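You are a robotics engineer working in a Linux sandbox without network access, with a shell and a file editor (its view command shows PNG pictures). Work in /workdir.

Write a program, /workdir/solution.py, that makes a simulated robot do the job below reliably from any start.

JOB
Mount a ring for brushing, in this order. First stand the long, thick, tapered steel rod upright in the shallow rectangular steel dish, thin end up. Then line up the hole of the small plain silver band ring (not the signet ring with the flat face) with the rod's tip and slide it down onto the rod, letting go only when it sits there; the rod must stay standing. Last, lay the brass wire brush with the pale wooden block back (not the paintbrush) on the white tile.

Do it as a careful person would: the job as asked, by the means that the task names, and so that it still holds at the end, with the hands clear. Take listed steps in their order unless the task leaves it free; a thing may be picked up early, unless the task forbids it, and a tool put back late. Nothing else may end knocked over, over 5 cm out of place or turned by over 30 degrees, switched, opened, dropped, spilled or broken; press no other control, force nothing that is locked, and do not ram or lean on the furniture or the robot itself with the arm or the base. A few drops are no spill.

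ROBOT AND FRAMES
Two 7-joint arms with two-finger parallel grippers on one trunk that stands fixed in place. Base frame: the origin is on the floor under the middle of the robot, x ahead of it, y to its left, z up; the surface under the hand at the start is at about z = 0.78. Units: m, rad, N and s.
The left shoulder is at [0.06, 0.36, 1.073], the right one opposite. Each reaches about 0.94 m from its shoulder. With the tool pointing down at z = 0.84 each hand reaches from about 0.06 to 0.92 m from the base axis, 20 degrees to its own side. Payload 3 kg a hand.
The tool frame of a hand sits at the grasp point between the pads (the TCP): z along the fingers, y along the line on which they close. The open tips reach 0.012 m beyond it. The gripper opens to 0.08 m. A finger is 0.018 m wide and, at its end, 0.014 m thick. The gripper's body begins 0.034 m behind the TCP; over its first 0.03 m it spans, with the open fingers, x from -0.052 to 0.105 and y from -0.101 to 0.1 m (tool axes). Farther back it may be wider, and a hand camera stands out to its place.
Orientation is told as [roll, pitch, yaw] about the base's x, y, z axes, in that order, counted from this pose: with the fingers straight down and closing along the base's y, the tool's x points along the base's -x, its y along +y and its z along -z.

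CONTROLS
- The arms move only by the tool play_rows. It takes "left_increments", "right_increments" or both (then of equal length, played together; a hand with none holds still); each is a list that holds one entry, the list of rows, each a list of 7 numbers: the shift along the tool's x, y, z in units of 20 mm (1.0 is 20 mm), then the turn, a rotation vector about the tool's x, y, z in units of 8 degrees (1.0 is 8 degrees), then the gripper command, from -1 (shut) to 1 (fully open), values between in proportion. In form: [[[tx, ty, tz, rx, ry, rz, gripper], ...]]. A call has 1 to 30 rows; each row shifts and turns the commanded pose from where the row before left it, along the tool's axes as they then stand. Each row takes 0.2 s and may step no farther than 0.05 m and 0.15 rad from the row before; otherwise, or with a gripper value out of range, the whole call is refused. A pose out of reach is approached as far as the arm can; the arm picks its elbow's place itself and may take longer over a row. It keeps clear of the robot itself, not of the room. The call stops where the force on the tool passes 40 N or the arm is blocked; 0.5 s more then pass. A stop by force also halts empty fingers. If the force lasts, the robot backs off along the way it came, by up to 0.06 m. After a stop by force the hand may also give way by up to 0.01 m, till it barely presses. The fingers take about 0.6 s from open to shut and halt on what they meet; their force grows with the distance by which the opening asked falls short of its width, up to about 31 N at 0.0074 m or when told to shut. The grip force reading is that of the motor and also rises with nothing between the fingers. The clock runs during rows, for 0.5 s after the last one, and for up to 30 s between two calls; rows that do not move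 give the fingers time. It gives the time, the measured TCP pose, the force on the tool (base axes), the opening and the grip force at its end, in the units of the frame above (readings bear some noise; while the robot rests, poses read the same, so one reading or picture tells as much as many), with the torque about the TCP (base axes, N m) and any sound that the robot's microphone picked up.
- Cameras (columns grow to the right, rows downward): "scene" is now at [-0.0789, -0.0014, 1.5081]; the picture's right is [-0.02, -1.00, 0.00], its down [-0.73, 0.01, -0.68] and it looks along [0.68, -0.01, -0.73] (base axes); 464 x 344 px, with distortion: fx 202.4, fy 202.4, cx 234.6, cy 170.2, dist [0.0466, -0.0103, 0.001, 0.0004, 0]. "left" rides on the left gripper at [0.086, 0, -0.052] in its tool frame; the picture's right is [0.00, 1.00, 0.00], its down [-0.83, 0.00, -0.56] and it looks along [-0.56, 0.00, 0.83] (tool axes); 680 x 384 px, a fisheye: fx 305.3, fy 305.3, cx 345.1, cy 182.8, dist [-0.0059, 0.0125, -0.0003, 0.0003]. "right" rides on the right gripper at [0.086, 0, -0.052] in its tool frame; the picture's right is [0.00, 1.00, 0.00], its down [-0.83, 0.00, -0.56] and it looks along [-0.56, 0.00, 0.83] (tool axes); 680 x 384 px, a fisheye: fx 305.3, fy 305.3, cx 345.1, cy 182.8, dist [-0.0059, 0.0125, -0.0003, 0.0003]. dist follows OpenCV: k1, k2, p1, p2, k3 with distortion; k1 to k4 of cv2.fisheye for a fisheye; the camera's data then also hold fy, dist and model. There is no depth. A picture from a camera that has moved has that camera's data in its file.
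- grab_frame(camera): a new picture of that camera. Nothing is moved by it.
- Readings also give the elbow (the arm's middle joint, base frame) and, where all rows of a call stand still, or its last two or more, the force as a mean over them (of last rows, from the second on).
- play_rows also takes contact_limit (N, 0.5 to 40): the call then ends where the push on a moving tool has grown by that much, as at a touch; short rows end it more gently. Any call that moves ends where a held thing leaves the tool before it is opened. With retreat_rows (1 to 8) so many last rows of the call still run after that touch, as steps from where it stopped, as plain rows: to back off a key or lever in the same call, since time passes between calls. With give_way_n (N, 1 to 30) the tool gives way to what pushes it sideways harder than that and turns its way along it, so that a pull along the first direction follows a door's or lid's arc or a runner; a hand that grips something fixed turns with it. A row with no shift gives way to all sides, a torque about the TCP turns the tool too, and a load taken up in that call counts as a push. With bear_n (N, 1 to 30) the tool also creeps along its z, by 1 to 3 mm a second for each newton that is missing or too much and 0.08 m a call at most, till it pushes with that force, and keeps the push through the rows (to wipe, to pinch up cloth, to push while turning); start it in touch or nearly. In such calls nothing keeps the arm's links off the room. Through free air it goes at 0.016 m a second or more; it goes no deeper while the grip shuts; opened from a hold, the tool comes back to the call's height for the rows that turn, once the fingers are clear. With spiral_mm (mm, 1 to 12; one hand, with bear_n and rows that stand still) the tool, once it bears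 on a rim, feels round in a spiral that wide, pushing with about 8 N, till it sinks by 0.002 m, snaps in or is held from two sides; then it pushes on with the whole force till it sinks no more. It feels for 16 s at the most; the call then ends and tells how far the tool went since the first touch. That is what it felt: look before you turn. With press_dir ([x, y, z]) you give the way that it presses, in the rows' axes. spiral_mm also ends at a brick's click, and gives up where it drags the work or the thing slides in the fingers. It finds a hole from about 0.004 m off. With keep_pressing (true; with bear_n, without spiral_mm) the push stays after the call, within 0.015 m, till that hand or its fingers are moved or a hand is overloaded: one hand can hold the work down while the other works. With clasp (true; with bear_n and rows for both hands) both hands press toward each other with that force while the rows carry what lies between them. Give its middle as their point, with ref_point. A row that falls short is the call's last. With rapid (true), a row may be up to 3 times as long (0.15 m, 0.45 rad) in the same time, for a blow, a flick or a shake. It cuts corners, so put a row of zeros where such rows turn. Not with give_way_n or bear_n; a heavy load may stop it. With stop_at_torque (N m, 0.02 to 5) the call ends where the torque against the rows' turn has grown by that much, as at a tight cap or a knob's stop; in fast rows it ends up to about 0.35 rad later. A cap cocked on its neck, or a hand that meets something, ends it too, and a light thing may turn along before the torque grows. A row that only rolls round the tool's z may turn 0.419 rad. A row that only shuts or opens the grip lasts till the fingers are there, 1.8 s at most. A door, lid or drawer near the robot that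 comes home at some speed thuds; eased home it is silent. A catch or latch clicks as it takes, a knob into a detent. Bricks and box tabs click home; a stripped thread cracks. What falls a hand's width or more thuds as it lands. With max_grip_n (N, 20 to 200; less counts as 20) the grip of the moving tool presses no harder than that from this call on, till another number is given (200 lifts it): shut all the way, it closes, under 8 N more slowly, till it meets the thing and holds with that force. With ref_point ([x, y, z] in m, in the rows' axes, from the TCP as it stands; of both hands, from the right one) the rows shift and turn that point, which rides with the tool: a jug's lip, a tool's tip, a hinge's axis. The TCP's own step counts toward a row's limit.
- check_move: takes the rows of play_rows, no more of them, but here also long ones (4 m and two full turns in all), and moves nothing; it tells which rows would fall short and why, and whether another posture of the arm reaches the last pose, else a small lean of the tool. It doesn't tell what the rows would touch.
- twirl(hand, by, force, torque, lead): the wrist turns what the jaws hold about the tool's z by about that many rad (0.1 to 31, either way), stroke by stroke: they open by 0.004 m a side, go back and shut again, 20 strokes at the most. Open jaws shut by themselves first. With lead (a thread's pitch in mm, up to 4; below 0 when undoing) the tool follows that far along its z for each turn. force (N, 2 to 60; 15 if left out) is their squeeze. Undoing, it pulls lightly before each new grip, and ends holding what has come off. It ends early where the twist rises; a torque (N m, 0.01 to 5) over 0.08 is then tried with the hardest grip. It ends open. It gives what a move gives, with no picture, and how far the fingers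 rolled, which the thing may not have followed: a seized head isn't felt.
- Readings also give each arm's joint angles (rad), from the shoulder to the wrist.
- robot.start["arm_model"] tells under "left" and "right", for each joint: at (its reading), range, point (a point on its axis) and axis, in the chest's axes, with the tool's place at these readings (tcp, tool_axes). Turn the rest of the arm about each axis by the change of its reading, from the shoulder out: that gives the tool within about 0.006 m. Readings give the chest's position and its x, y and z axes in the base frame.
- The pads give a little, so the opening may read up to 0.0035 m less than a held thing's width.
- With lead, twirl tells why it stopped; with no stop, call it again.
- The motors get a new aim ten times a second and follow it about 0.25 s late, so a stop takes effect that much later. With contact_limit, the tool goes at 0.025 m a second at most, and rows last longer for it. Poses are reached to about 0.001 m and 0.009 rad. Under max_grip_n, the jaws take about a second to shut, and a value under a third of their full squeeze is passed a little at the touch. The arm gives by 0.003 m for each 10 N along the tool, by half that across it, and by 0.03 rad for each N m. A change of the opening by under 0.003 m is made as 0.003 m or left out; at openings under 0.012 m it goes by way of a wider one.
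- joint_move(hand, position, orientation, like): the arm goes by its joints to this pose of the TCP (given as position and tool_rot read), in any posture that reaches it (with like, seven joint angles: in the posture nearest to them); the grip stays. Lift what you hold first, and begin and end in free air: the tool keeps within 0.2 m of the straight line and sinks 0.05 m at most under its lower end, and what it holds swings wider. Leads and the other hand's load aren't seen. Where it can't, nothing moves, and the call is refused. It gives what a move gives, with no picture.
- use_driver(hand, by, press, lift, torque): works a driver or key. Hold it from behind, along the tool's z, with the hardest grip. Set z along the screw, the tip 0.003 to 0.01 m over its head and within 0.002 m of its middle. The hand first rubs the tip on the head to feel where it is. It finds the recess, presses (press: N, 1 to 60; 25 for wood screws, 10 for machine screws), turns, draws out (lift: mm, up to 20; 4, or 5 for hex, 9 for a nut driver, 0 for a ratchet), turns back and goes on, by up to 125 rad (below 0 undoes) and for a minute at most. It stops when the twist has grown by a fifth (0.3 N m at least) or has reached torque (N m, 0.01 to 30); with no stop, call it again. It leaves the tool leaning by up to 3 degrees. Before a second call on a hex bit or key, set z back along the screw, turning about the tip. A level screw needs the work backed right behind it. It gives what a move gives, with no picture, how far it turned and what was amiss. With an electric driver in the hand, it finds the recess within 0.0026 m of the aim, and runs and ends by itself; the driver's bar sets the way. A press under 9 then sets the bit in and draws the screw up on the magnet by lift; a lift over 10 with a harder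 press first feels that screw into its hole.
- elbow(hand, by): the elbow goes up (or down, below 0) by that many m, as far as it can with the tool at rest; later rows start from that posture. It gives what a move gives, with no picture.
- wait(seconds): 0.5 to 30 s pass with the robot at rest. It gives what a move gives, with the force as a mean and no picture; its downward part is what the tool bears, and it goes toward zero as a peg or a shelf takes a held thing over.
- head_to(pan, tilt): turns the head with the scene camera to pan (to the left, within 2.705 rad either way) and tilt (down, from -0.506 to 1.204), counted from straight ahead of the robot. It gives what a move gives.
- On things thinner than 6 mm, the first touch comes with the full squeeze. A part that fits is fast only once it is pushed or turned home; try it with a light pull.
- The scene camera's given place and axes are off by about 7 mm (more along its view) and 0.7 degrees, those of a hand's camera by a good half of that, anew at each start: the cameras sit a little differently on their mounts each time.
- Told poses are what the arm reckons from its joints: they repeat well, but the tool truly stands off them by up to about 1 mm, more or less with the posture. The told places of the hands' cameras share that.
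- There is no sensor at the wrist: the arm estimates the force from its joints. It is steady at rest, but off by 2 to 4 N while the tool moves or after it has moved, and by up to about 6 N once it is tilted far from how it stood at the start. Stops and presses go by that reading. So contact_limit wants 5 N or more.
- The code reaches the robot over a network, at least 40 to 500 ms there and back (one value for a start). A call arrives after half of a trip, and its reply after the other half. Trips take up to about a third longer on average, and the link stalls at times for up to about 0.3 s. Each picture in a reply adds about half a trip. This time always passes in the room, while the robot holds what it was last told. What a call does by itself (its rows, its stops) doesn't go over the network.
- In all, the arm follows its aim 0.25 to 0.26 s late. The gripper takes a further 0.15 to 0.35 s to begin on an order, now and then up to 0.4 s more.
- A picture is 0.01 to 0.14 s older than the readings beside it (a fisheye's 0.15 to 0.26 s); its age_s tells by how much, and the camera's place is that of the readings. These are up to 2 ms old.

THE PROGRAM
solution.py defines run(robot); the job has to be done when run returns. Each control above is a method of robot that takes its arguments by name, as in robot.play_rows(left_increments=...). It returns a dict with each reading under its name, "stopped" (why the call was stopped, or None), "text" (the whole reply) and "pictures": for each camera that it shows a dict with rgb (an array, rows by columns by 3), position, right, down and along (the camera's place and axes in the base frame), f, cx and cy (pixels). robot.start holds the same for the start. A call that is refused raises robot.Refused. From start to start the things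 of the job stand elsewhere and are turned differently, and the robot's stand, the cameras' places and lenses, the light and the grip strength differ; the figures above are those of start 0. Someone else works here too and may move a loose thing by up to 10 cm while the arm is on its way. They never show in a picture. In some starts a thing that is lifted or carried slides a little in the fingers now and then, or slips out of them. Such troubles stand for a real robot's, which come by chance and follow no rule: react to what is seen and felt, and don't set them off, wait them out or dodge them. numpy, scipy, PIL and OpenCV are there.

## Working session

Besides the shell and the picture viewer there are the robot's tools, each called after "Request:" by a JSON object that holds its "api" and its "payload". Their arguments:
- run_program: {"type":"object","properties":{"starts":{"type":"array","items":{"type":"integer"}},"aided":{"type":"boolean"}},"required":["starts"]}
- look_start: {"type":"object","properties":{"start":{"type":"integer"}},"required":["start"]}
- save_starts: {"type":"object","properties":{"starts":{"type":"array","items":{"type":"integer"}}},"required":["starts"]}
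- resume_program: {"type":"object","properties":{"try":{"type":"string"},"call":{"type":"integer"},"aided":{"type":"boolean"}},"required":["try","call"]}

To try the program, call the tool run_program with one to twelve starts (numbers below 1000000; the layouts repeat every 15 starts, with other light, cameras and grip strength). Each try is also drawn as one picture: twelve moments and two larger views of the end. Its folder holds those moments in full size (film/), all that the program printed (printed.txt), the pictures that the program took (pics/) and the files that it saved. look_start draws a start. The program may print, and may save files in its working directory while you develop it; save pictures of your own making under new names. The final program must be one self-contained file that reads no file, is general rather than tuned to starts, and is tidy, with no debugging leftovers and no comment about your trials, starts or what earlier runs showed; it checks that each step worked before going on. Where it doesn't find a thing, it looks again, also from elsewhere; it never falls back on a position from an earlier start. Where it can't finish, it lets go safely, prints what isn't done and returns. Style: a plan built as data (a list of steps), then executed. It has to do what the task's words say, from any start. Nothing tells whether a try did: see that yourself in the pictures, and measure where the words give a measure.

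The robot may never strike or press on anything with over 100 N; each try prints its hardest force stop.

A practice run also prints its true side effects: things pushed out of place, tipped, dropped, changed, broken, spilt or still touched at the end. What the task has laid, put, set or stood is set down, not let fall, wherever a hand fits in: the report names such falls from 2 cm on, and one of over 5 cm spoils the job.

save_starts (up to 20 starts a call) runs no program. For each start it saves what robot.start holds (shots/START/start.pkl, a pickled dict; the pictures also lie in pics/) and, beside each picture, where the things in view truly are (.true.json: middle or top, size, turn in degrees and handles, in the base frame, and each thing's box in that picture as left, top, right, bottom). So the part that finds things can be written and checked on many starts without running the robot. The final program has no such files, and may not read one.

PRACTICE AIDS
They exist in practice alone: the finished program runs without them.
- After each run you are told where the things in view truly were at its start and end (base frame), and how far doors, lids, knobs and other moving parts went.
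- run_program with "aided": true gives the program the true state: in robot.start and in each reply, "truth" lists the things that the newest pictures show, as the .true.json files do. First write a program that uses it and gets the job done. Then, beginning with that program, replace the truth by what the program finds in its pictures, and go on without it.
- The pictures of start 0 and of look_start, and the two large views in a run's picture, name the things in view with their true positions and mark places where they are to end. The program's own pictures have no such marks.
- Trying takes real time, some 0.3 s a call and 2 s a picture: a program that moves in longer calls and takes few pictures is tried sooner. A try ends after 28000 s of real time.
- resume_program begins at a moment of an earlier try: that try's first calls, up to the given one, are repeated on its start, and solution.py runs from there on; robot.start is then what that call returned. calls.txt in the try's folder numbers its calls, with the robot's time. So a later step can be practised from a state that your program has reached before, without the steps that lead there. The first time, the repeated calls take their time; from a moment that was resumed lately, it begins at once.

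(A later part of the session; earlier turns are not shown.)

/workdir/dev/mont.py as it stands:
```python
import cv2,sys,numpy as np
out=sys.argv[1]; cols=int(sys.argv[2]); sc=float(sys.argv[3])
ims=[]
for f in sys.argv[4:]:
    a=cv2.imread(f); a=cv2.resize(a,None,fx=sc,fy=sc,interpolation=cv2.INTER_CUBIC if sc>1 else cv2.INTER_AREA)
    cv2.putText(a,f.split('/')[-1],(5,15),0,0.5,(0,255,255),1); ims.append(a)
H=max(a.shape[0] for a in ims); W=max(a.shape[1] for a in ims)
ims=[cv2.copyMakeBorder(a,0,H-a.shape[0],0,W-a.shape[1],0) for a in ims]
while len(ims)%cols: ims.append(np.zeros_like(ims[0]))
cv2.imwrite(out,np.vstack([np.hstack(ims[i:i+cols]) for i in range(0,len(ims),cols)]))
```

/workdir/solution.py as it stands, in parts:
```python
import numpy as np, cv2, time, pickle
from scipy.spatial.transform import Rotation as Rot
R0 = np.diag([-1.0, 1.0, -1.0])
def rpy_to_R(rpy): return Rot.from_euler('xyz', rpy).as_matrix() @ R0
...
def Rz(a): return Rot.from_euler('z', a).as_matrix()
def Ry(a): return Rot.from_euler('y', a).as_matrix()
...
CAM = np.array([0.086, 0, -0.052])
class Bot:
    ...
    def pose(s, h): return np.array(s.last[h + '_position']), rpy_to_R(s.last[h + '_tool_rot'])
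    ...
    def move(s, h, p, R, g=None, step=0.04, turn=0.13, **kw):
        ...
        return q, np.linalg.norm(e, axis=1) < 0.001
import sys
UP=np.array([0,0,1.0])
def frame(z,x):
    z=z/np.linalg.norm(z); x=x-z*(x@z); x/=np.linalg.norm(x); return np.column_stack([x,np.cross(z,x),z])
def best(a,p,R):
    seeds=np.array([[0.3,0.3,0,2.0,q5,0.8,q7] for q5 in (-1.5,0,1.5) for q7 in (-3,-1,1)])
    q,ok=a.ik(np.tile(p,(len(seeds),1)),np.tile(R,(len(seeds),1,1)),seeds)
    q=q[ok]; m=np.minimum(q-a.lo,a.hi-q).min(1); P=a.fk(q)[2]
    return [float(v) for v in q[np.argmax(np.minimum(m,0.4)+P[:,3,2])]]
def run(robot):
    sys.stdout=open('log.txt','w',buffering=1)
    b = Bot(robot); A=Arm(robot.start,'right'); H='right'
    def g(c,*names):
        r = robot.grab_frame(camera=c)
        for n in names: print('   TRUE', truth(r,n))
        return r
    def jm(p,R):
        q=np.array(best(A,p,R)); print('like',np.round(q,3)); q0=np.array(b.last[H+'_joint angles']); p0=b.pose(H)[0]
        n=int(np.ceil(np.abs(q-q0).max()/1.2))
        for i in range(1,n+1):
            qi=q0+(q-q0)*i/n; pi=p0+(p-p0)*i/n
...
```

View /tmp/m.png

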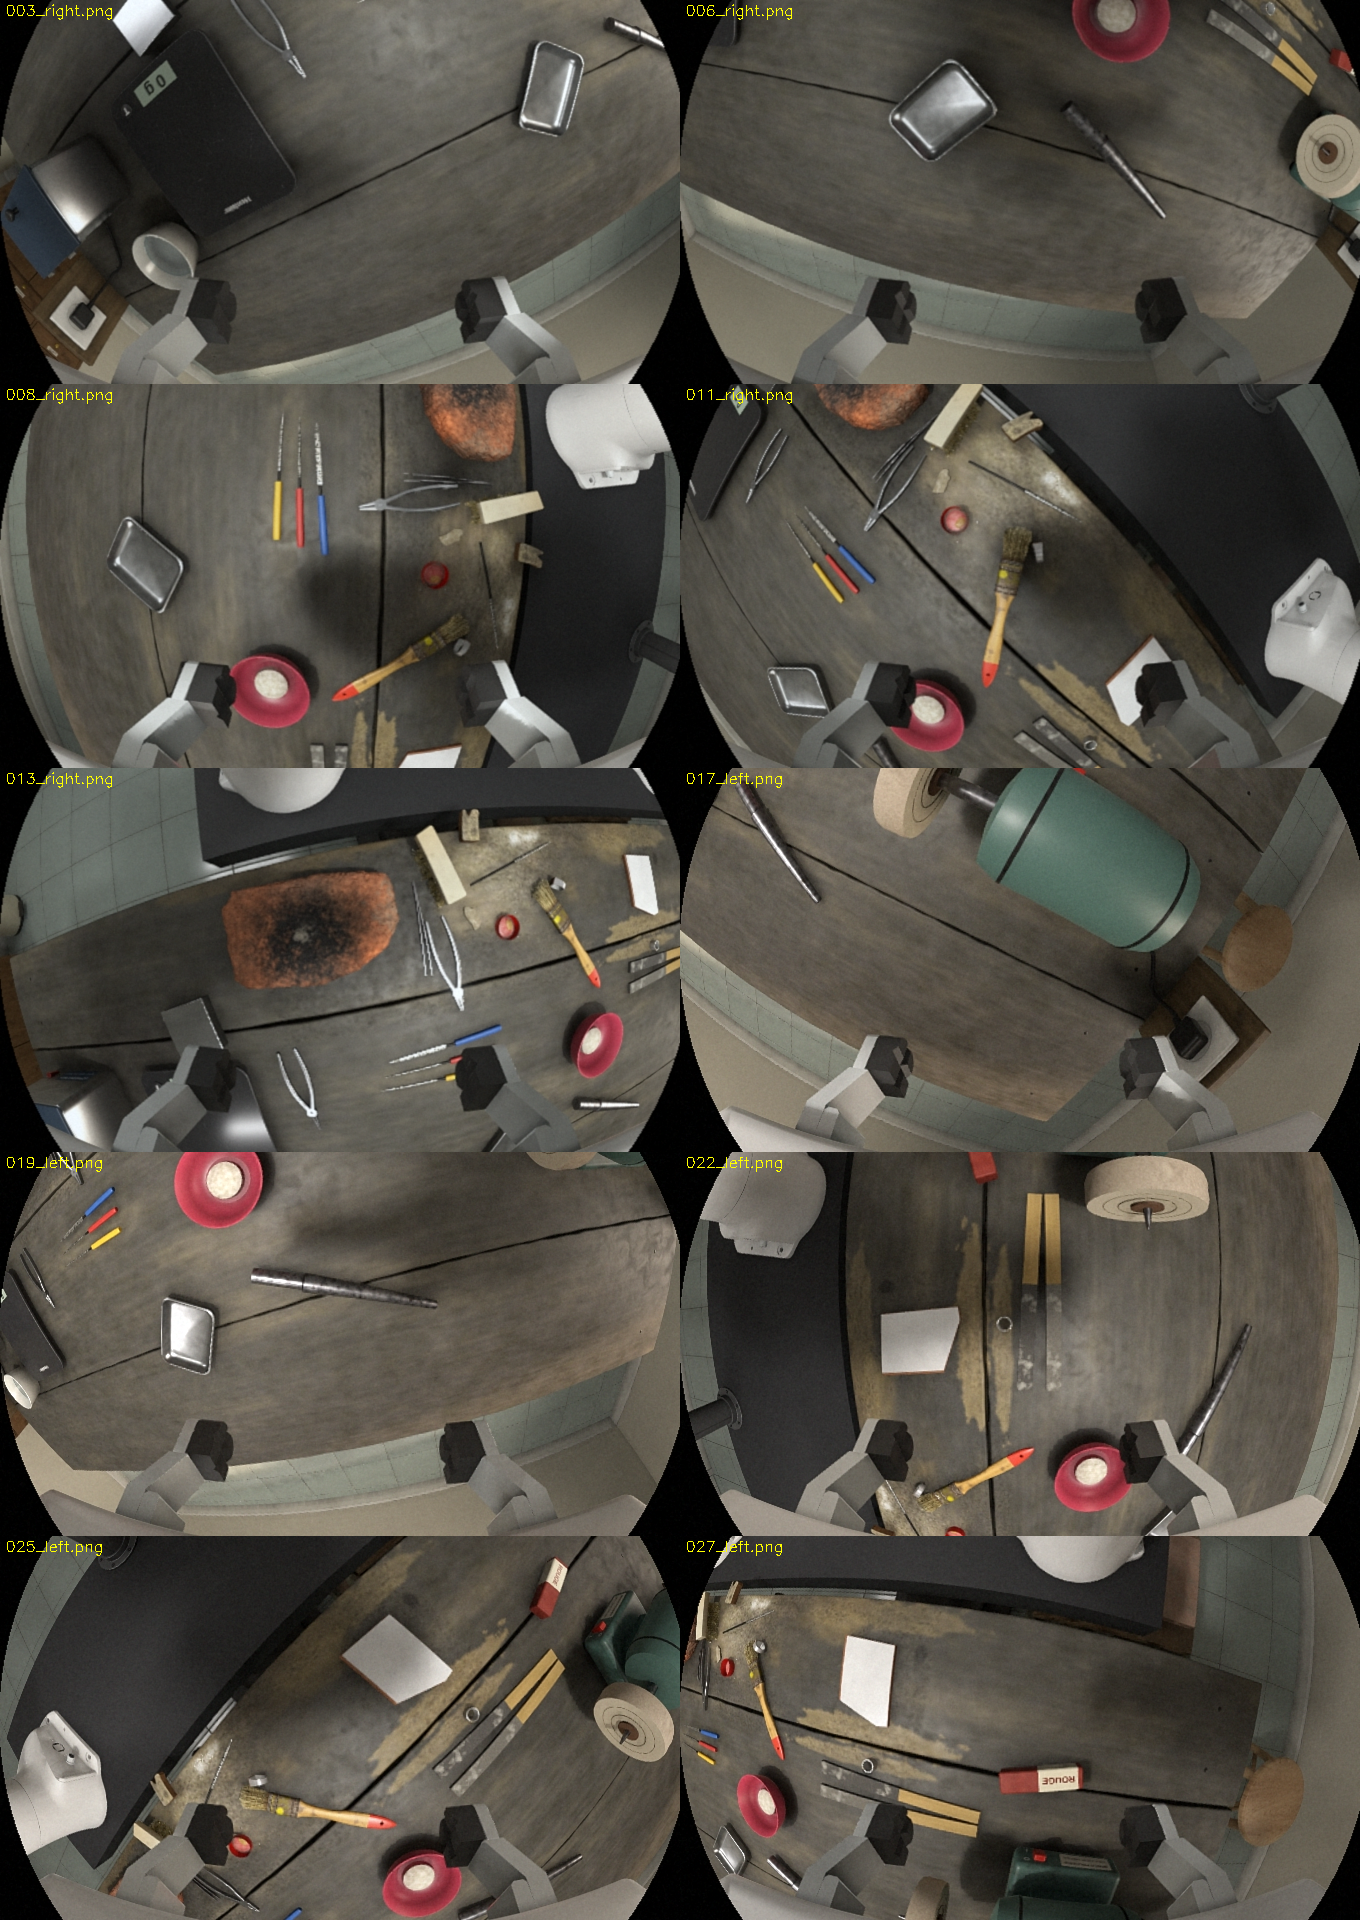

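```bash
cd /workdir; python3 - <<'E'
src=open('runs/010_start7/solution.py').read()
head=src[:src.index('import numpy as np\nfrom scipy.spatial.transform import Rotation as Rot\nclass Arm')]
open('dev/head.py','w').write(head)
open('solution.py','w').write(head+'''
import sys
VIEWS = [(0.46, 0.14, -0.3, 0.3), (0.45, 0.40, 0.5, 0.3), (0.28, 0.33, 0.2, 0.5), (0.28, 0.08, -0.8, 0.5), (0.38, 0.22, -1.57, 0.5),
         (0.44, 0.02, -2.6, 0.5), (0.68, 0.05, -3.2, 0.6), (0.68, 0.27, -2.9, 0.6), (0.60, 0.22, -1.6, 0.5)]
def run(robot):
    sys.stdout=open('log.txt','w',buffering=1)
    b = Bot(robot)
    pics = []; tr = {}
    def g(c):
        b.last=robot.wait(seconds=0.5)
        r = robot.grab_frame(camera=c); pics.append((c, r['pictures'][c], b.pose(c) if c != 'scene' else None))
        for t in r['truth']: tr[t['name']] = t
    b.move('left', [0.3, 0.62, 1.15], Rz(0.7) @ R0)
    for h, s in (('right', -1), ('left', 1)):
        for x, y, yaw, pitch in VIEWS:
            R = Rz(s * yaw) @ Ry(pitch) @ R0
            b.move(h, np.array([x, s * y, 1.12]) - R @ CAM, R); g(h); print(b.last[h+'_joint angles'])
        b.move(h, [0.3, s*0.62, 1.15], Rz(s*0.7) @ R0)
    pickle.dump((pics, tr), open('survey.pkl', 'wb'))
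''')
E
```

```text
(no output)
```

Request:
{"api": "run_program", "payload": {"starts": [15], "aided": true}}

```text
start 15: the program ran to its end; ended at 84 s after 57 calls; force stops 0; side effects: none; picture: runs/011_start15/film.png
truly, at the start (base frame, m): ring mandrel middle [0.669, 0.069, 0.789], turned -118.0 degrees; done dish top [0.664, -0.157, 0.784], turned 144.0 degrees; plain band ring middle [0.401, 0.166, 0.786], turned 73.0 degrees; brass wire brush middle [0.241, -0.224, 0.798], turned -165.0 degrees; white tile top [0.295, 0.143, 0.786], turned -94.0 degrees; polishing mop middle [0.52, 0.283, 0.888], turned to -0.0 degrees (shut 0.0, open 360.0); bench polisher middle [0.52, 0.42, 0.859], turned -90.0 degrees; fine emery stick middle [0.454, 0.199, 0.783], turned -89.0 degrees; coarse emery stick middle [0.428, 0.199, 0.783], turned -93.0 degrees; polisher switch middle [0.456, 0.385, 0.809], turned to 13.0 degrees (shut 13.0, open -13.0); rouge bar middle [0.37, 0.37, 0.791], turned -75.0 degrees; steel dish middle [0.664, -0.157, 0.789], turned 144.0 degrees; white tile offcut middle [0.301, 0.144, 0.783], turned -90.0 degrees; pink plastic bowl middle [0.505, -0.015, 0.8], turned -90.0 degrees; square needle file middle [0.489, -0.254, 0.783], turned -92.0 degrees; borax cake middle [0.505, -0.015, 0.794], turned -90.0 degrees
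truly, at the end (base frame, m): ring mandrel middle [0.669, 0.069, 0.789], turned -118.0 degrees; done dish top [0.664, -0.157, 0.784], turned 144.0 degrees; plain band ring middle [0.401, 0.166, 0.786], turned 73.0 degrees; brass wire brush middle [0.241, -0.224, 0.798], turned -165.0 degrees; white tile top [0.295, 0.143, 0.786], turned -94.0 degrees; bath lid middle [0.469, -0.79, 0.908], turned to -0.0 degrees (shut 0.0, open 105.0); steel bench block middle [0.365, -0.53, 0.79], turned -82.0 degrees; scale tare button middle [0.439, -0.615, 0.799], slid to -0.0 (shut 0.0, open 0.002); ultrasonic bath middle [0.47, -0.79, 0.842], turned -90.0 degrees; bath switch middle [0.41, -0.84, 0.816], turned to 13.0 degrees (shut 13.0, open -13.0); bench polisher plug middle [0.62, 0.637, 0.885], turned 0.0 degrees; bench polisher middle [0.52, 0.42, 0.859], turned -90.0 degrees; scale middle [0.525, -0.56, 0.789], turned -90.0 degrees; soldering brick middle [0.281, -0.364, 0.798], turned -90.0 degrees; rouge bar middle [0.37, 0.37, 0.791], turned -75.0 degrees; round-nose pliers middle [0.47, -0.423, 0.784], turned 6.0 degrees
truly, parts that move: polishing mop turns from 0 (shut) to 360 (open) degrees: -0 at the start, -0 to -0 on the way, -0 at the end; polisher switch turns from 13 (shut) to -13 (open) degrees: 13 at the start, 13 to 13 on the way, 13 at the end; round-nose pliers handle turns from 0 (shut) to 28 (open) degrees: 0 at the start, 0 to 0 on the way, 0 at the end; flat-nose pliers handle turns from 0 (shut) to 28 (open) degrees: 0 at the start, 0 to 0 on the way, 0 at the end; scale tare button slides from 0 (shut) to 2 (open) mm: -0 at the start, -0 to -0 on the way, -0 at the end; tweezers arm turns from 0 (shut) to 4 (open) degrees: 0 at the start, 0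 to 0 on the way, 0 at the end; bath lid turns from 0 (shut) to 105 (open) degrees: -0 at the start, -0 to -0 on the way, -0 at the end; bath switch turns from 13 (shut) to -13 (open) degrees: 13 at the start, 13 to 13 on the way, 13 at the end
```

```bash
cd /workdir; grep -v err runs/011_start15/log.txt | cut -c1-170 | head -50; python3 dev/mont.py /tmp/m.png 3 0.8 $(ls runs/011_start15/pics/*.png | grep -v 000_)
```

```text
move left [0.3  0.62 1.15] -> [0.3, 0.6196, 1.1503] [0.0, 0.002, 0.702] None [] F [1.7, -2.4, 0.5] w 0.08 3.8
move right [ 0.5238 -0.1203  1.0449] -> [0.5238, -0.1205, 1.0447] [-0.003, 0.3, 0.299] None [] F [0.1, -1.1, -1.0] w 0.08 5.2
[0.269, 0.126, 0.199, 1.937, 0.026, 1.377, 0.164]
move right [ 0.5086 -0.432   1.0449] -> [0.5091, -0.4314, 1.0451] [0.002, 0.298, -0.501] None [] F [0.7, -0.6, -0.1] w 0.08 9.8
[-0.066, -0.084, -0.126, 2.194, 0.086, 1.314, 0.278]
move right [ 0.3295 -0.34    1.0331] -> [0.3299, -0.3396, 1.0332] [-0.005, 0.501, -0.204] None [] F [-0.6, -1.0, -0.4] w 0.08 13.9
[0.035, -0.501, -0.03, 2.63, 0.086, 1.504, 0.19]
move right [ 0.3152 -0.0437  1.0331] -> [0.3161, -0.0428, 1.0332] [0.003, 0.499, 0.804] None [] F [-1.0, 0.7, 1.0] w 0.08 17.6
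[0.464, -0.077, 0.401, 2.208, 0.059, 1.503, 0.038]
move right [ 0.38   -0.1695  1.0331] -> [0.3799, -0.1687, 1.0333] [0.003, 0.499, 1.573] None [] F [-1.0, 1.7, 1.7] w 0.08 21.7
[0.428, -0.302, 0.278, 2.475, -0.309, 1.3, -0.757]
move right [0.3967 0.0061 1.0331] -> [0.3968, 0.0066, 1.0332] [0.003, 0.501, 2.607] None [] F [-0.7, 0.0, 1.3] w 0.08 25.4
[0.576, -0.112, 0.386, 2.334, -0.569, 0.958, -1.297]
move right [ 0.6385 -0.0524  1.0285] -> [0.6385, -0.052, 1.0289] [0.001, 0.602, -3.081] None [] F [-2.2, 1.6, -0.1] w 0.08 28.9
[0.311, 0.197, 0.175, 2.1, -0.77, 0.382, -2.072]
move right [ 0.6396 -0.26    1.0285] -> [0.6393, -0.26, 1.0289] [-0.005, 0.604, 2.902] None [] F [-0.3, 0.3, -1.3] w 0.08 32.2
[0.126, 0.016, 0.019, 2.337, -0.782, 0.304, -2.063]
move right [ 0.5985 -0.1695  1.0331] -> [0.5984, -0.1687, 1.0333] [0.0, 0.504, 1.599] None [] F [-0.5, -1.2, 0.1] w 0.08 36.4
[0.335, 0.234, 0.159, 1.866, -0.501, 1.323, -0.915]
move right [ 0.3  -0.62  1.15] -> [0.3002, -0.62, 1.1496] [0.003, -0.002, -0.703] None [] F [1.3, 0.3, 0.8] w 0.08 42.2
move left [0.5238 0.1203 1.0449] -> [0.5233, 0.1217, 1.0447] [0.002, 0.3, -0.294] None [] F [0.1, -2.5, 1.2] w 0.08 46.5
[0.204, 0.124, 0.265, 1.943, 0.017, 1.375, 0.171]
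move left [0.5086 0.432  1.0449] -> [0.5086, 0.4309, 1.0445] [-0.005, 0.298, 0.498] None [] F [0.3, -2.6, 0.0] w 0.08 50.9
[-0.127, -0.082, -0.066, 2.196, 0.091, 1.314, 0.271]
move left [0.3295 0.34   1.0331] -> [0.3298, 0.3395, 1.0324] [-0.002, 0.498, 0.197] None [] F [2.0, -1.6, -0.5] w 0.08 54.1
[-0.016, -0.503, 0.019, 2.632, 0.105, 1.504, 0.162]
move left [0.3152 0.0437 1.0331] -> [0.3157, 0.0446, 1.0328] [-0.005, 0.497, -0.799] None [] F [1.4, -2.5, -0.2] w 0.08 58.6
[0.41, -0.08, 0.452, 2.213, 0.065, 1.499, 0.031]
move left [0.38   0.1695 1.0331] -> [0.3803, 0.1696, 1.0327] [-0.003, 0.499, -1.571] None [] F [0.9, -2.2, -0.1] w 0.08 62.7
[0.379, -0.307, 0.323, 2.477, -0.298, 1.293, -0.766]
move left [ 0.3967 -0.0061  1.0331] -> [0.3963, -0.0069, 1.033] [-0.006, 0.503, -2.604] None [] F [0.5, -1.4, 0.7] w 0.08 66.5
[0.531, -0.113, 0.433, 2.332, -0.564, 0.962, -1.299]
move left [0.6385 0.0524 1.0285] -> [0.6387, 0.0522, 1.0289] [0.002, 0.602, 3.084] None [] F [1.0, -1.3, 2.5] w 0.08 70.0
[0.271, 0.199, 0.216, 2.096, -0.785, 0.391, -2.059]
move left [0.6396 0.26   1.0285] -> [0.6398, 0.2605, 1.0284] [0.003, 0.602, -2.899] None [] F [0.3, -1.8, 0.0] w 0.08 73.2
[0.086, 0.019, 0.059, 2.335, -0.785, 0.307, -2.058]
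move left [0.5985 0.1695 1.0331] -> [0.5992, 0.1694, 1.0331] [0.002, 0.501, -1.595] None [] F [2.0, -1.7, -1.2] w 0.08 77.5
[0.3, 0.234, 0.194, 1.866, -0.506, 1.323, -0.908]
move left [0.3  0.62 1.15] -> [0.2995, 0.6209, 1.1487] [-0.005, 0.004, 0.705] None [] F [1.4, -1.7, 0.2] w 0.08 83.5
```

View /tmp/m.png

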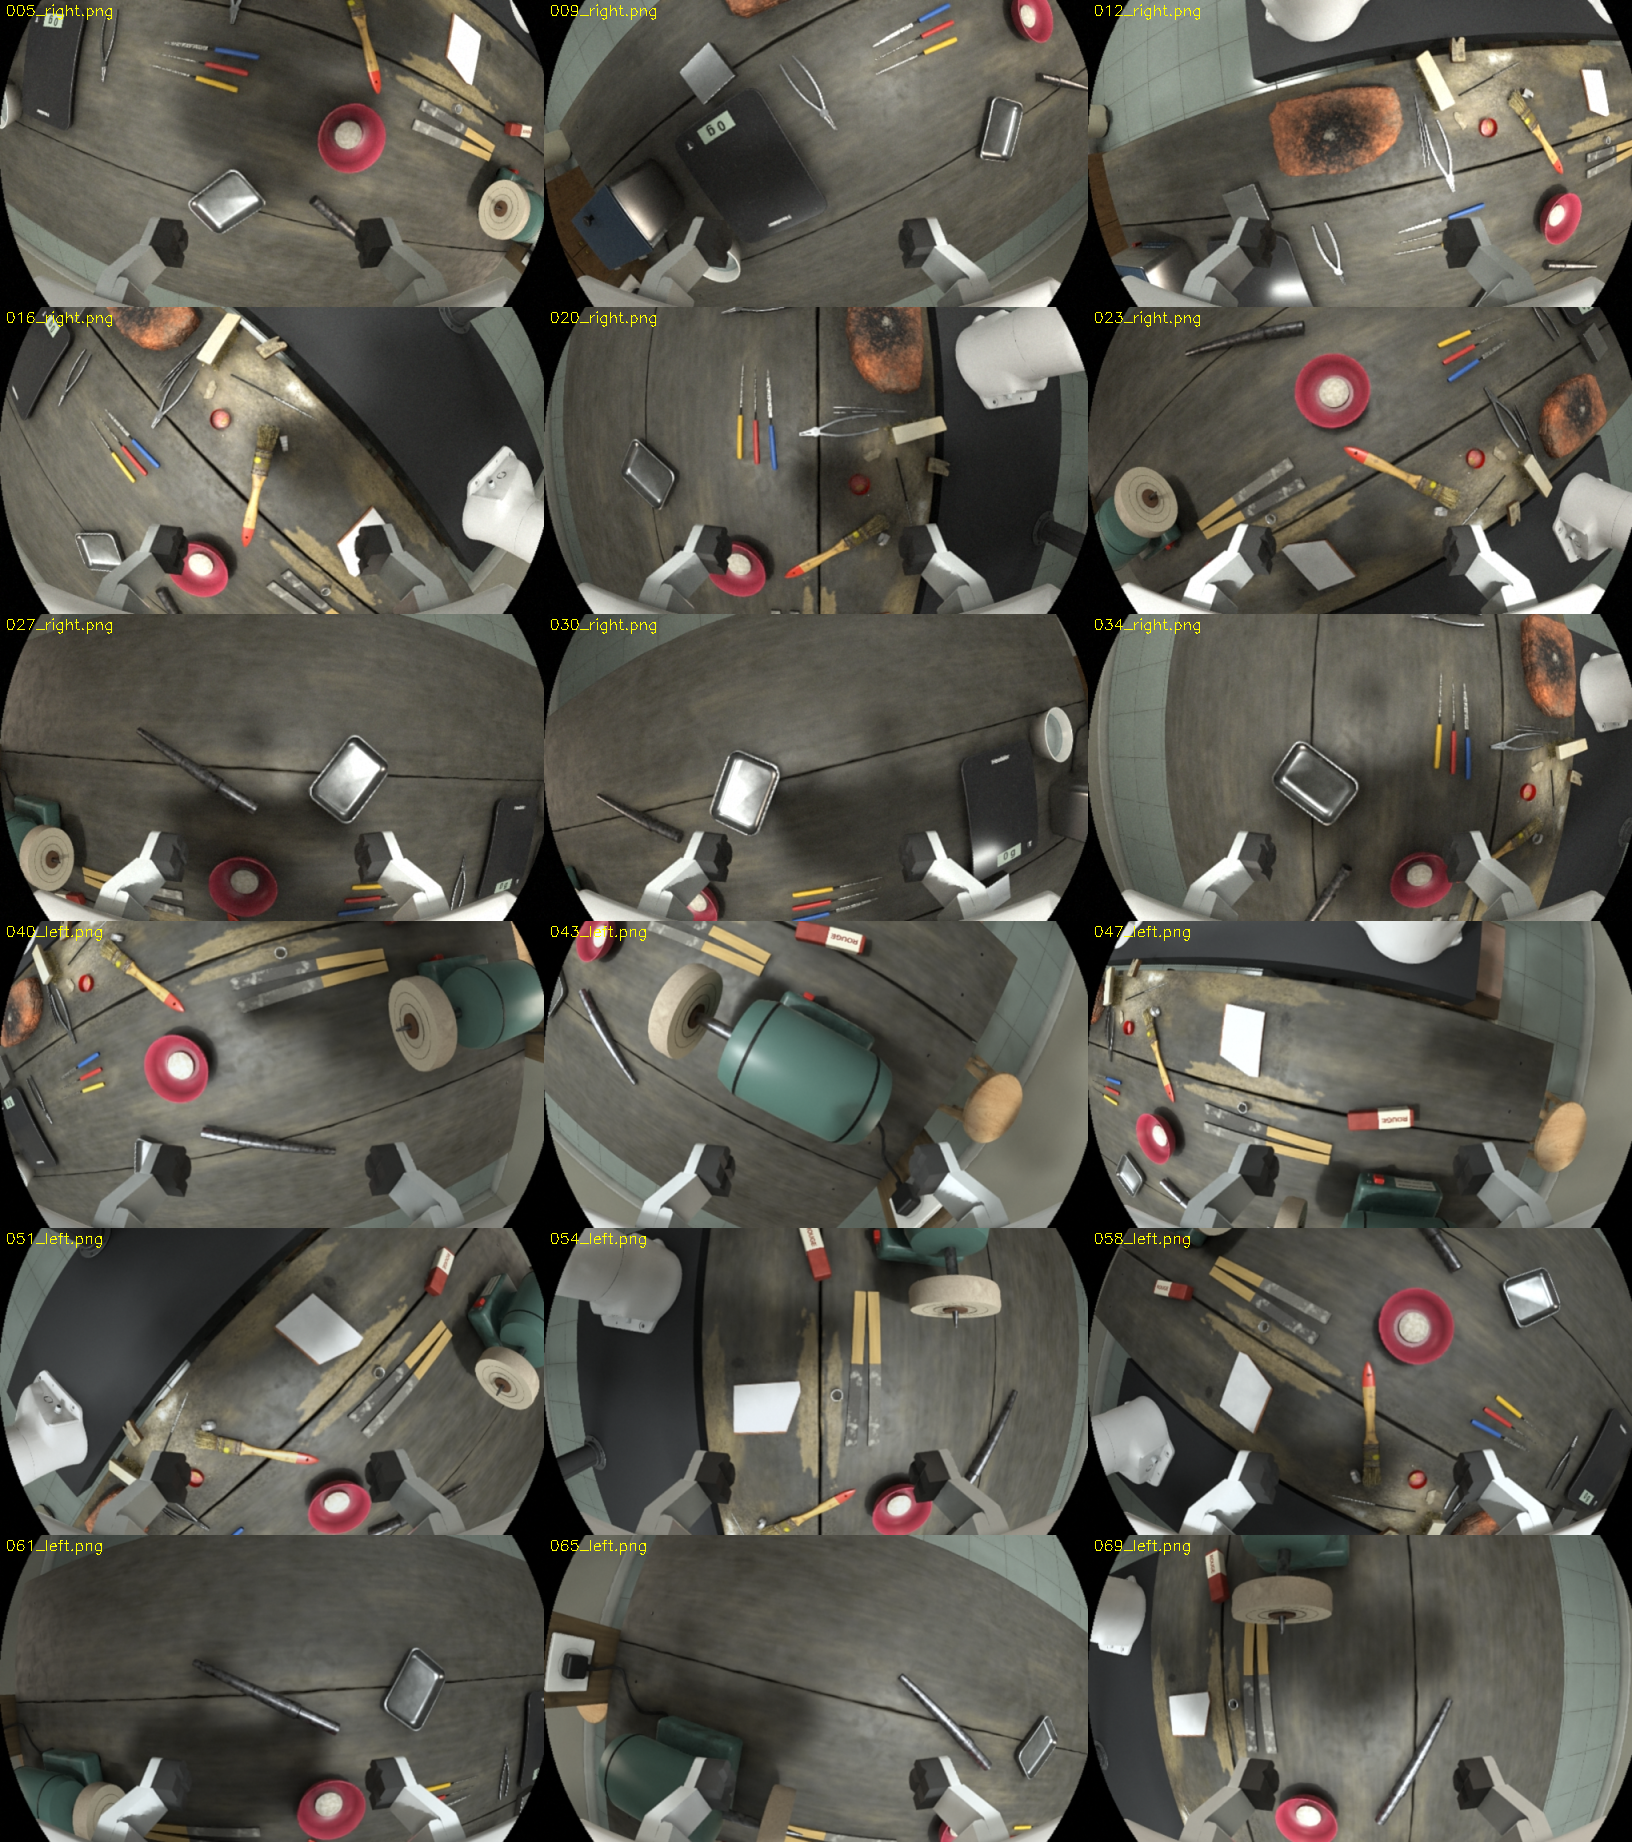

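```bash
cd /workdir; sed -i 's/(0.68, 0.05, -3.2, 0.6), (0.68, 0.27, -2.9, 0.6)/(0.63, 0.06, -3.2, 0.55), (0.64, 0.28, -2.7, 0.55)/' solution.py; grep -n "0.63, 0.06" solution.py
```

```text
51:         (0.44, 0.02, -2.6, 0.5), (0.63, 0.06, -3.2, 0.55), (0.64, 0.28, -2.7, 0.55), (0.60, 0.22, -1.6, 0.5)]
```

Request:
{"api": "run_program", "payload": {"starts": [16,17,18,19,20,21,22,23,24,25,26,29], "aided": true}}

```text
start 16: the program ran to its end; ended at 86 s after 57 calls; force stops 0; side effects: none; picture: runs/012_start16/film.png
truly, at the start (base frame, m): ring mandrel middle [0.635, 0.089, 0.79], turned 87.0 degrees; done dish top [0.648, -0.292, 0.784], turned -45.0 degrees; plain band ring middle [0.324, 0.091, 0.786], turned -77.0 degrees; brass wire brush middle [0.241, -0.224, 0.798], turned -165.0 degrees; white tile top [0.295, 0.143, 0.786], turned -94.0 degrees; polishing mop middle [0.52, 0.283, 0.888], turned to -0.0 degrees (shut 0.0, open 360.0); steel dish middle [0.648, -0.292, 0.789], turned -45.0 degrees; square needle file middle [0.489, -0.254, 0.783], turned -92.0 degrees; round-nose pliers handle middle [0.464, -0.411, 0.783], turned to 0.0 degrees (shut 0.0, open 28.0); bench polisher middle [0.52, 0.42, 0.859], turned -90.0 degrees; round-nose pliers middle [0.47, -0.423, 0.784], turned 6.0 degrees; fine emery stick middle [0.454, 0.199, 0.783], turned -89.0 degrees; round needle file middle [0.467, -0.246, 0.783], turned -89.0 degrees; coarse emery stick middle [0.428, 0.199, 0.783], turned -93.0 degrees; polisher switch middle [0.456, 0.385, 0.809], turned to 13.0 degrees (shut 13.0, open -13.0); flat needle file middle [0.445, -0.238, 0.783], turned -86.0 degrees
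truly, at the end (base frame, m): ring mandrel middle [0.635, 0.089, 0.79], turned 87.0 degrees; done dish top [0.648, -0.292, 0.784], turned -45.0 degrees; plain band ring middle [0.324, 0.091, 0.786], turned -77.0 degrees; brass wire brush middle [0.241, -0.224, 0.798], turned -165.0 degrees; white tile top [0.295, 0.143, 0.786], turned -94.0 degrees; bath lid middle [0.469, -0.79, 0.908], turned to -0.0 degrees (shut 0.0, open 105.0); steel bench block middle [0.365, -0.53, 0.79], turned -82.0 degrees; scale tare button middle [0.439, -0.615, 0.799], slid to -0.0 (shut 0.0, open 0.002); ultrasonic bath middle [0.47, -0.79, 0.842], turned -90.0 degrees; bath switch middle [0.41, -0.84, 0.816], turned to 13.0 degrees (shut 13.0, open -13.0); bench polisher plug middle [0.62, 0.637, 0.885], turned 0.0 degrees; bench polisher middle [0.52, 0.42, 0.859], turned -90.0 degrees; scale middle [0.525, -0.56, 0.789], turned -90.0 degrees; soldering brick middle [0.281, -0.364, 0.798], turned -90.0 degrees; rouge bar middle [0.37, 0.37, 0.791], turned -75.0 degrees; round-nose pliers middle [0.47, -0.423, 0.784], turned 6.0 degrees
truly, parts that move: polishing mop turns from 0 (shut) to 360 (open) degrees: -0 at the start, -0 to -0 on the way, -0 at the end; round-nose pliers handle turns from 0 (shut) to 28 (open) degrees: 0 at the start, 0 to 0 on the way, 0 at the end; polisher switch turns from 13 (shut) to -13 (open) degrees: 13 at the start, 13 to 13 on the way, 13 at the end; flat-nose pliers handle turns from 0 (shut) to 28 (open) degrees: 0 at the start, 0 to 0 on the way, 0 at the end; scale tare button slides from 0 (shut) to 2 (open) mm: -0 at the start, -0 to -0 on the way, -0 at the end; tweezers arm turns from 0 (shut) to 4 (open) degrees: 0 at the start, 0 to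 0 on the way, 0 at the end; bath lid turns from 0 (shut) to 105 (open) degrees: -0 at the start, -0 to -0 on the way, -0 at the end; bath switch turns from 13 (shut) to -13 (open) degrees: 13 at the start, 13 to 13 on the way, 13 at the end

start 17: the program ran to its end; ended at 98 s after 57 calls; force stops 0; side effects: none; picture: runs/012_start17/film.png
truly, at the start (base frame, m): ring mandrel middle [0.613, 0.072, 0.79], turned 4.0 degrees; done dish top [0.604, -0.184, 0.784], turned -122.0 degrees; plain band ring middle [0.472, 0.065, 0.786], turned -5.0 degrees; brass wire brush middle [0.24, -0.211, 0.798], turned 11.0 degrees; white tile top [0.295, 0.143, 0.786], turned -94.0 degrees; polishing mop middle [0.52, 0.283, 0.888], turned to -0.0 degrees (shut 0.0, open 360.0); bench polisher middle [0.52, 0.42, 0.859], turned -90.0 degrees; polisher switch middle [0.456, 0.385, 0.809], turned to 13.0 degrees (shut 13.0, open -13.0); fine emery stick middle [0.454, 0.199, 0.783], turned -89.0 degrees; coarse emery stick middle [0.428, 0.199, 0.783], turned -93.0 degrees; rouge bar middle [0.37, 0.37, 0.791], turned -75.0 degrees; square needle file middle [0.489, -0.254, 0.783], turned -92.0 degrees; steel dish middle [0.604, -0.184, 0.789], turned -122.0 degrees; round needle file middle [0.467, -0.246, 0.783], turned -89.0 degrees; flat needle file middle [0.445, -0.238, 0.783], turned -86.0 degrees; white tile offcut middle [0.301, 0.144, 0.783], turned -90.0 degrees
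truly, at the end (base frame, m): ring mandrel middle [0.613, 0.072, 0.79], turned 4.0 degrees; done dish top [0.604, -0.184, 0.784], turned -122.0 degrees; plain band ring middle [0.472, 0.065, 0.786], turned -5.0 degrees; brass wire brush middle [0.24, -0.211, 0.798], turned 11.0 degrees; white tile top [0.295, 0.143, 0.786], turned -94.0 degrees; bath lid middle [0.469, -0.79, 0.908], turned to -0.0 degrees (shut 0.0, open 105.0); steel bench block middle [0.365, -0.53, 0.79], turned -82.0 degrees; scale tare button middle [0.439, -0.615, 0.799], slid to -0.0 (shut 0.0, open 0.002); ultrasonic bath middle [0.47, -0.79, 0.842], turned -90.0 degrees; bath switch middle [0.41, -0.84, 0.816], turned to 13.0 degrees (shut 13.0, open -13.0); bench polisher plug middle [0.62, 0.637, 0.885], turned 0.0 degrees; bench polisher middle [0.52, 0.42, 0.859], turned -90.0 degrees; scale middle [0.525, -0.56, 0.789], turned -90.0 degrees; soldering brick middle [0.281, -0.364, 0.798], turned -90.0 degrees; rouge bar middle [0.37, 0.37, 0.791], turned -75.0 degrees; round-nose pliers middle [0.47, -0.423, 0.784], turned 6.0 degrees
truly, parts that move: polishing mop turns from 0 (shut) to 360 (open) degrees: -0 at the start, -0 to -0 on the way, -0 at the end; polisher switch turns from 13 (shut) to -13 (open) degrees: 13 at the start, 13 to 13 on the way, 13 at the end; flat-nose pliers handle turns from 0 (shut) to 28 (open) degrees: 0 at the start, 0 to 0 on the way, 0 at the end; round-nose pliers handle turns from 0 (shut) to 28 (open) degrees: 0 at the start, 0 to 0 on the way, 0 at the end; scale tare button slides from 0 (shut) to 2 (open) mm: -0 at the start, -0 to -0 on the way, -0 at the end; tweezers arm turns from 0 (shut) to 4 (open) degrees: 0 at the start, 0 to 0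 on the way, 0 at the end; bath lid turns from 0 (shut) to 105 (open) degrees: -0 at the start, -0 to -0 on the way, -0 at the end; bath switch turns from 13 (shut) to -13 (open) degrees: 13 at the start, 13 to 13 on the way, 13 at the end

start 18: the program ran to its end; ended at 85 s after 57 calls; force stops 0; side effects: none; picture: runs/012_start18/film.png
truly, at the start (base frame, m): ring mandrel middle [0.685, 0.071, 0.789], turned -162.0 degrees; done dish top [0.623, -0.273, 0.784], turned 27.0 degrees; plain band ring middle [0.271, 0.25, 0.786], turned 74.0 degrees; brass wire brush middle [0.386, -0.164, 0.798], turned 124.0 degrees; white tile top [0.295, 0.143, 0.786], turned -94.0 degrees; polishing mop middle [0.52, 0.283, 0.888], turned to -0.0 degrees (shut 0.0, open 360.0); bench polisher middle [0.52, 0.42, 0.859], turned -90.0 degrees; polisher switch middle [0.455, 0.385, 0.809], turned to 13.0 degrees (shut 13.0, open -13.0); fine emery stick middle [0.454, 0.2, 0.783], turned -89.0 degrees; coarse emery stick middle [0.428, 0.2, 0.783], turned -93.0 degrees; square needle file middle [0.489, -0.254, 0.783], turned -92.0 degrees; steel dish middle [0.623, -0.273, 0.789], turned 27.0 degrees; rouge bar middle [0.37, 0.37, 0.791], turned -75.0 degrees; round needle file middle [0.467, -0.246, 0.783], turned -89.0 degrees; flat needle file middle [0.445, -0.238, 0.783], turned -86.0 degrees; round-nose pliers handle middle [0.464, -0.411, 0.783], turned to 0.0 degrees (shut 0.0, open 28.0)
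truly, at the end (base frame, m): ring mandrel middle [0.685, 0.071, 0.789], turned -162.0 degrees; done dish top [0.623, -0.273, 0.784], turned 27.0 degrees; plain band ring middle [0.271, 0.25, 0.786], turned 74.0 degrees; brass wire brush middle [0.386, -0.164, 0.798], turned 124.0 degrees; white tile top [0.295, 0.143, 0.786], turned -94.0 degrees; bath lid middle [0.469, -0.79, 0.908], turned to -0.0 degrees (shut 0.0, open 105.0); steel bench block middle [0.365, -0.53, 0.79], turned -82.0 degrees; scale tare button middle [0.439, -0.615, 0.799], slid to -0.0 (shut 0.0, open 0.002); ultrasonic bath middle [0.47, -0.79, 0.842], turned -90.0 degrees; bath switch middle [0.41, -0.84, 0.816], turned to 13.0 degrees (shut 13.0, open -13.0); bench polisher plug middle [0.62, 0.638, 0.885], turned 0.0 degrees; bench polisher middle [0.52, 0.42, 0.859], turned -90.0 degrees; scale middle [0.525, -0.56, 0.789], turned -90.0 degrees; soldering brick middle [0.281, -0.364, 0.798], turned -90.0 degrees; rouge bar middle [0.37, 0.37, 0.791], turned -75.0 degrees; round-nose pliers middle [0.471, -0.423, 0.784], turned 6.0 degrees
truly, parts that move: polishing mop turns from 0 (shut) to 360 (open) degrees: -0 at the start, -0 to -0 on the way, -0 at the end; polisher switch turns from 13 (shut) to -13 (open) degrees: 13 at the start, 13 to 13 on the way, 13 at the end; round-nose pliers handle turns from 0 (shut) to 28 (open) degrees: 0 at the start, 0 to 0 on the way, 0 at the end; flat-nose pliers handle turns from 0 (shut) to 28 (open) degrees: 0 at the start, 0 to 0 on the way, 0 at the end; tweezers arm turns from 0 (shut) to 4 (open) degrees: 0 at the start, 0 to 0 on the way, 0 at the end; scale tare button slides from 0 (shut) to 2 (open) mm: -0 at the start, -0 to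 -0 on the way, -0 at the end; bath lid turns from 0 (shut) to 105 (open) degrees: -0 at the start, -0 to -0 on the way, -0 at the end; bath switch turns from 13 (shut) to -13 (open) degrees: 13 at the start, 13 to 13 on the way, 13 at the end

start 19: the program ran to its end; ended at 75 s after 57 calls; force stops 0; side effects: none; picture: runs/012_start19/film.png
truly, at the start (base frame, m): ring mandrel middle [0.679, 0.034, 0.789], turned 152.0 degrees; done dish top [0.658, -0.37, 0.784], turned 51.0 degrees; brass wire brush middle [0.241, -0.224, 0.798], turned -165.0 degrees; white tile top [0.295, 0.143, 0.786], turned -94.0 degrees; polishing mop middle [0.52, 0.283, 0.888], turned to -0.0 degrees (shut 0.0, open 360.0); steel dish middle [0.658, -0.37, 0.789], turned 51.0 degrees; bench polisher middle [0.52, 0.42, 0.859], turned -90.0 degrees; fine emery stick middle [0.454, 0.199, 0.783], turned -89.0 degrees; square needle file middle [0.489, -0.254, 0.783], turned -92.0 degrees; coarse emery stick middle [0.428, 0.199, 0.783], turned -93.0 degrees; round-nose pliers handle middle [0.464, -0.411, 0.783], turned to 0.0 degrees (shut 0.0, open 28.0); round needle file middle [0.467, -0.246, 0.783], turned -89.0 degrees; polisher switch middle [0.456, 0.385, 0.809], turned to 13.0 degrees (shut 13.0, open -13.0); round-nose pliers middle [0.47, -0.423, 0.784], turned 6.0 degrees; flat needle file middle [0.445, -0.238, 0.783], turned -86.0 degrees; pink plastic bowl middle [0.505, -0.015, 0.8], turned -90.0 degrees
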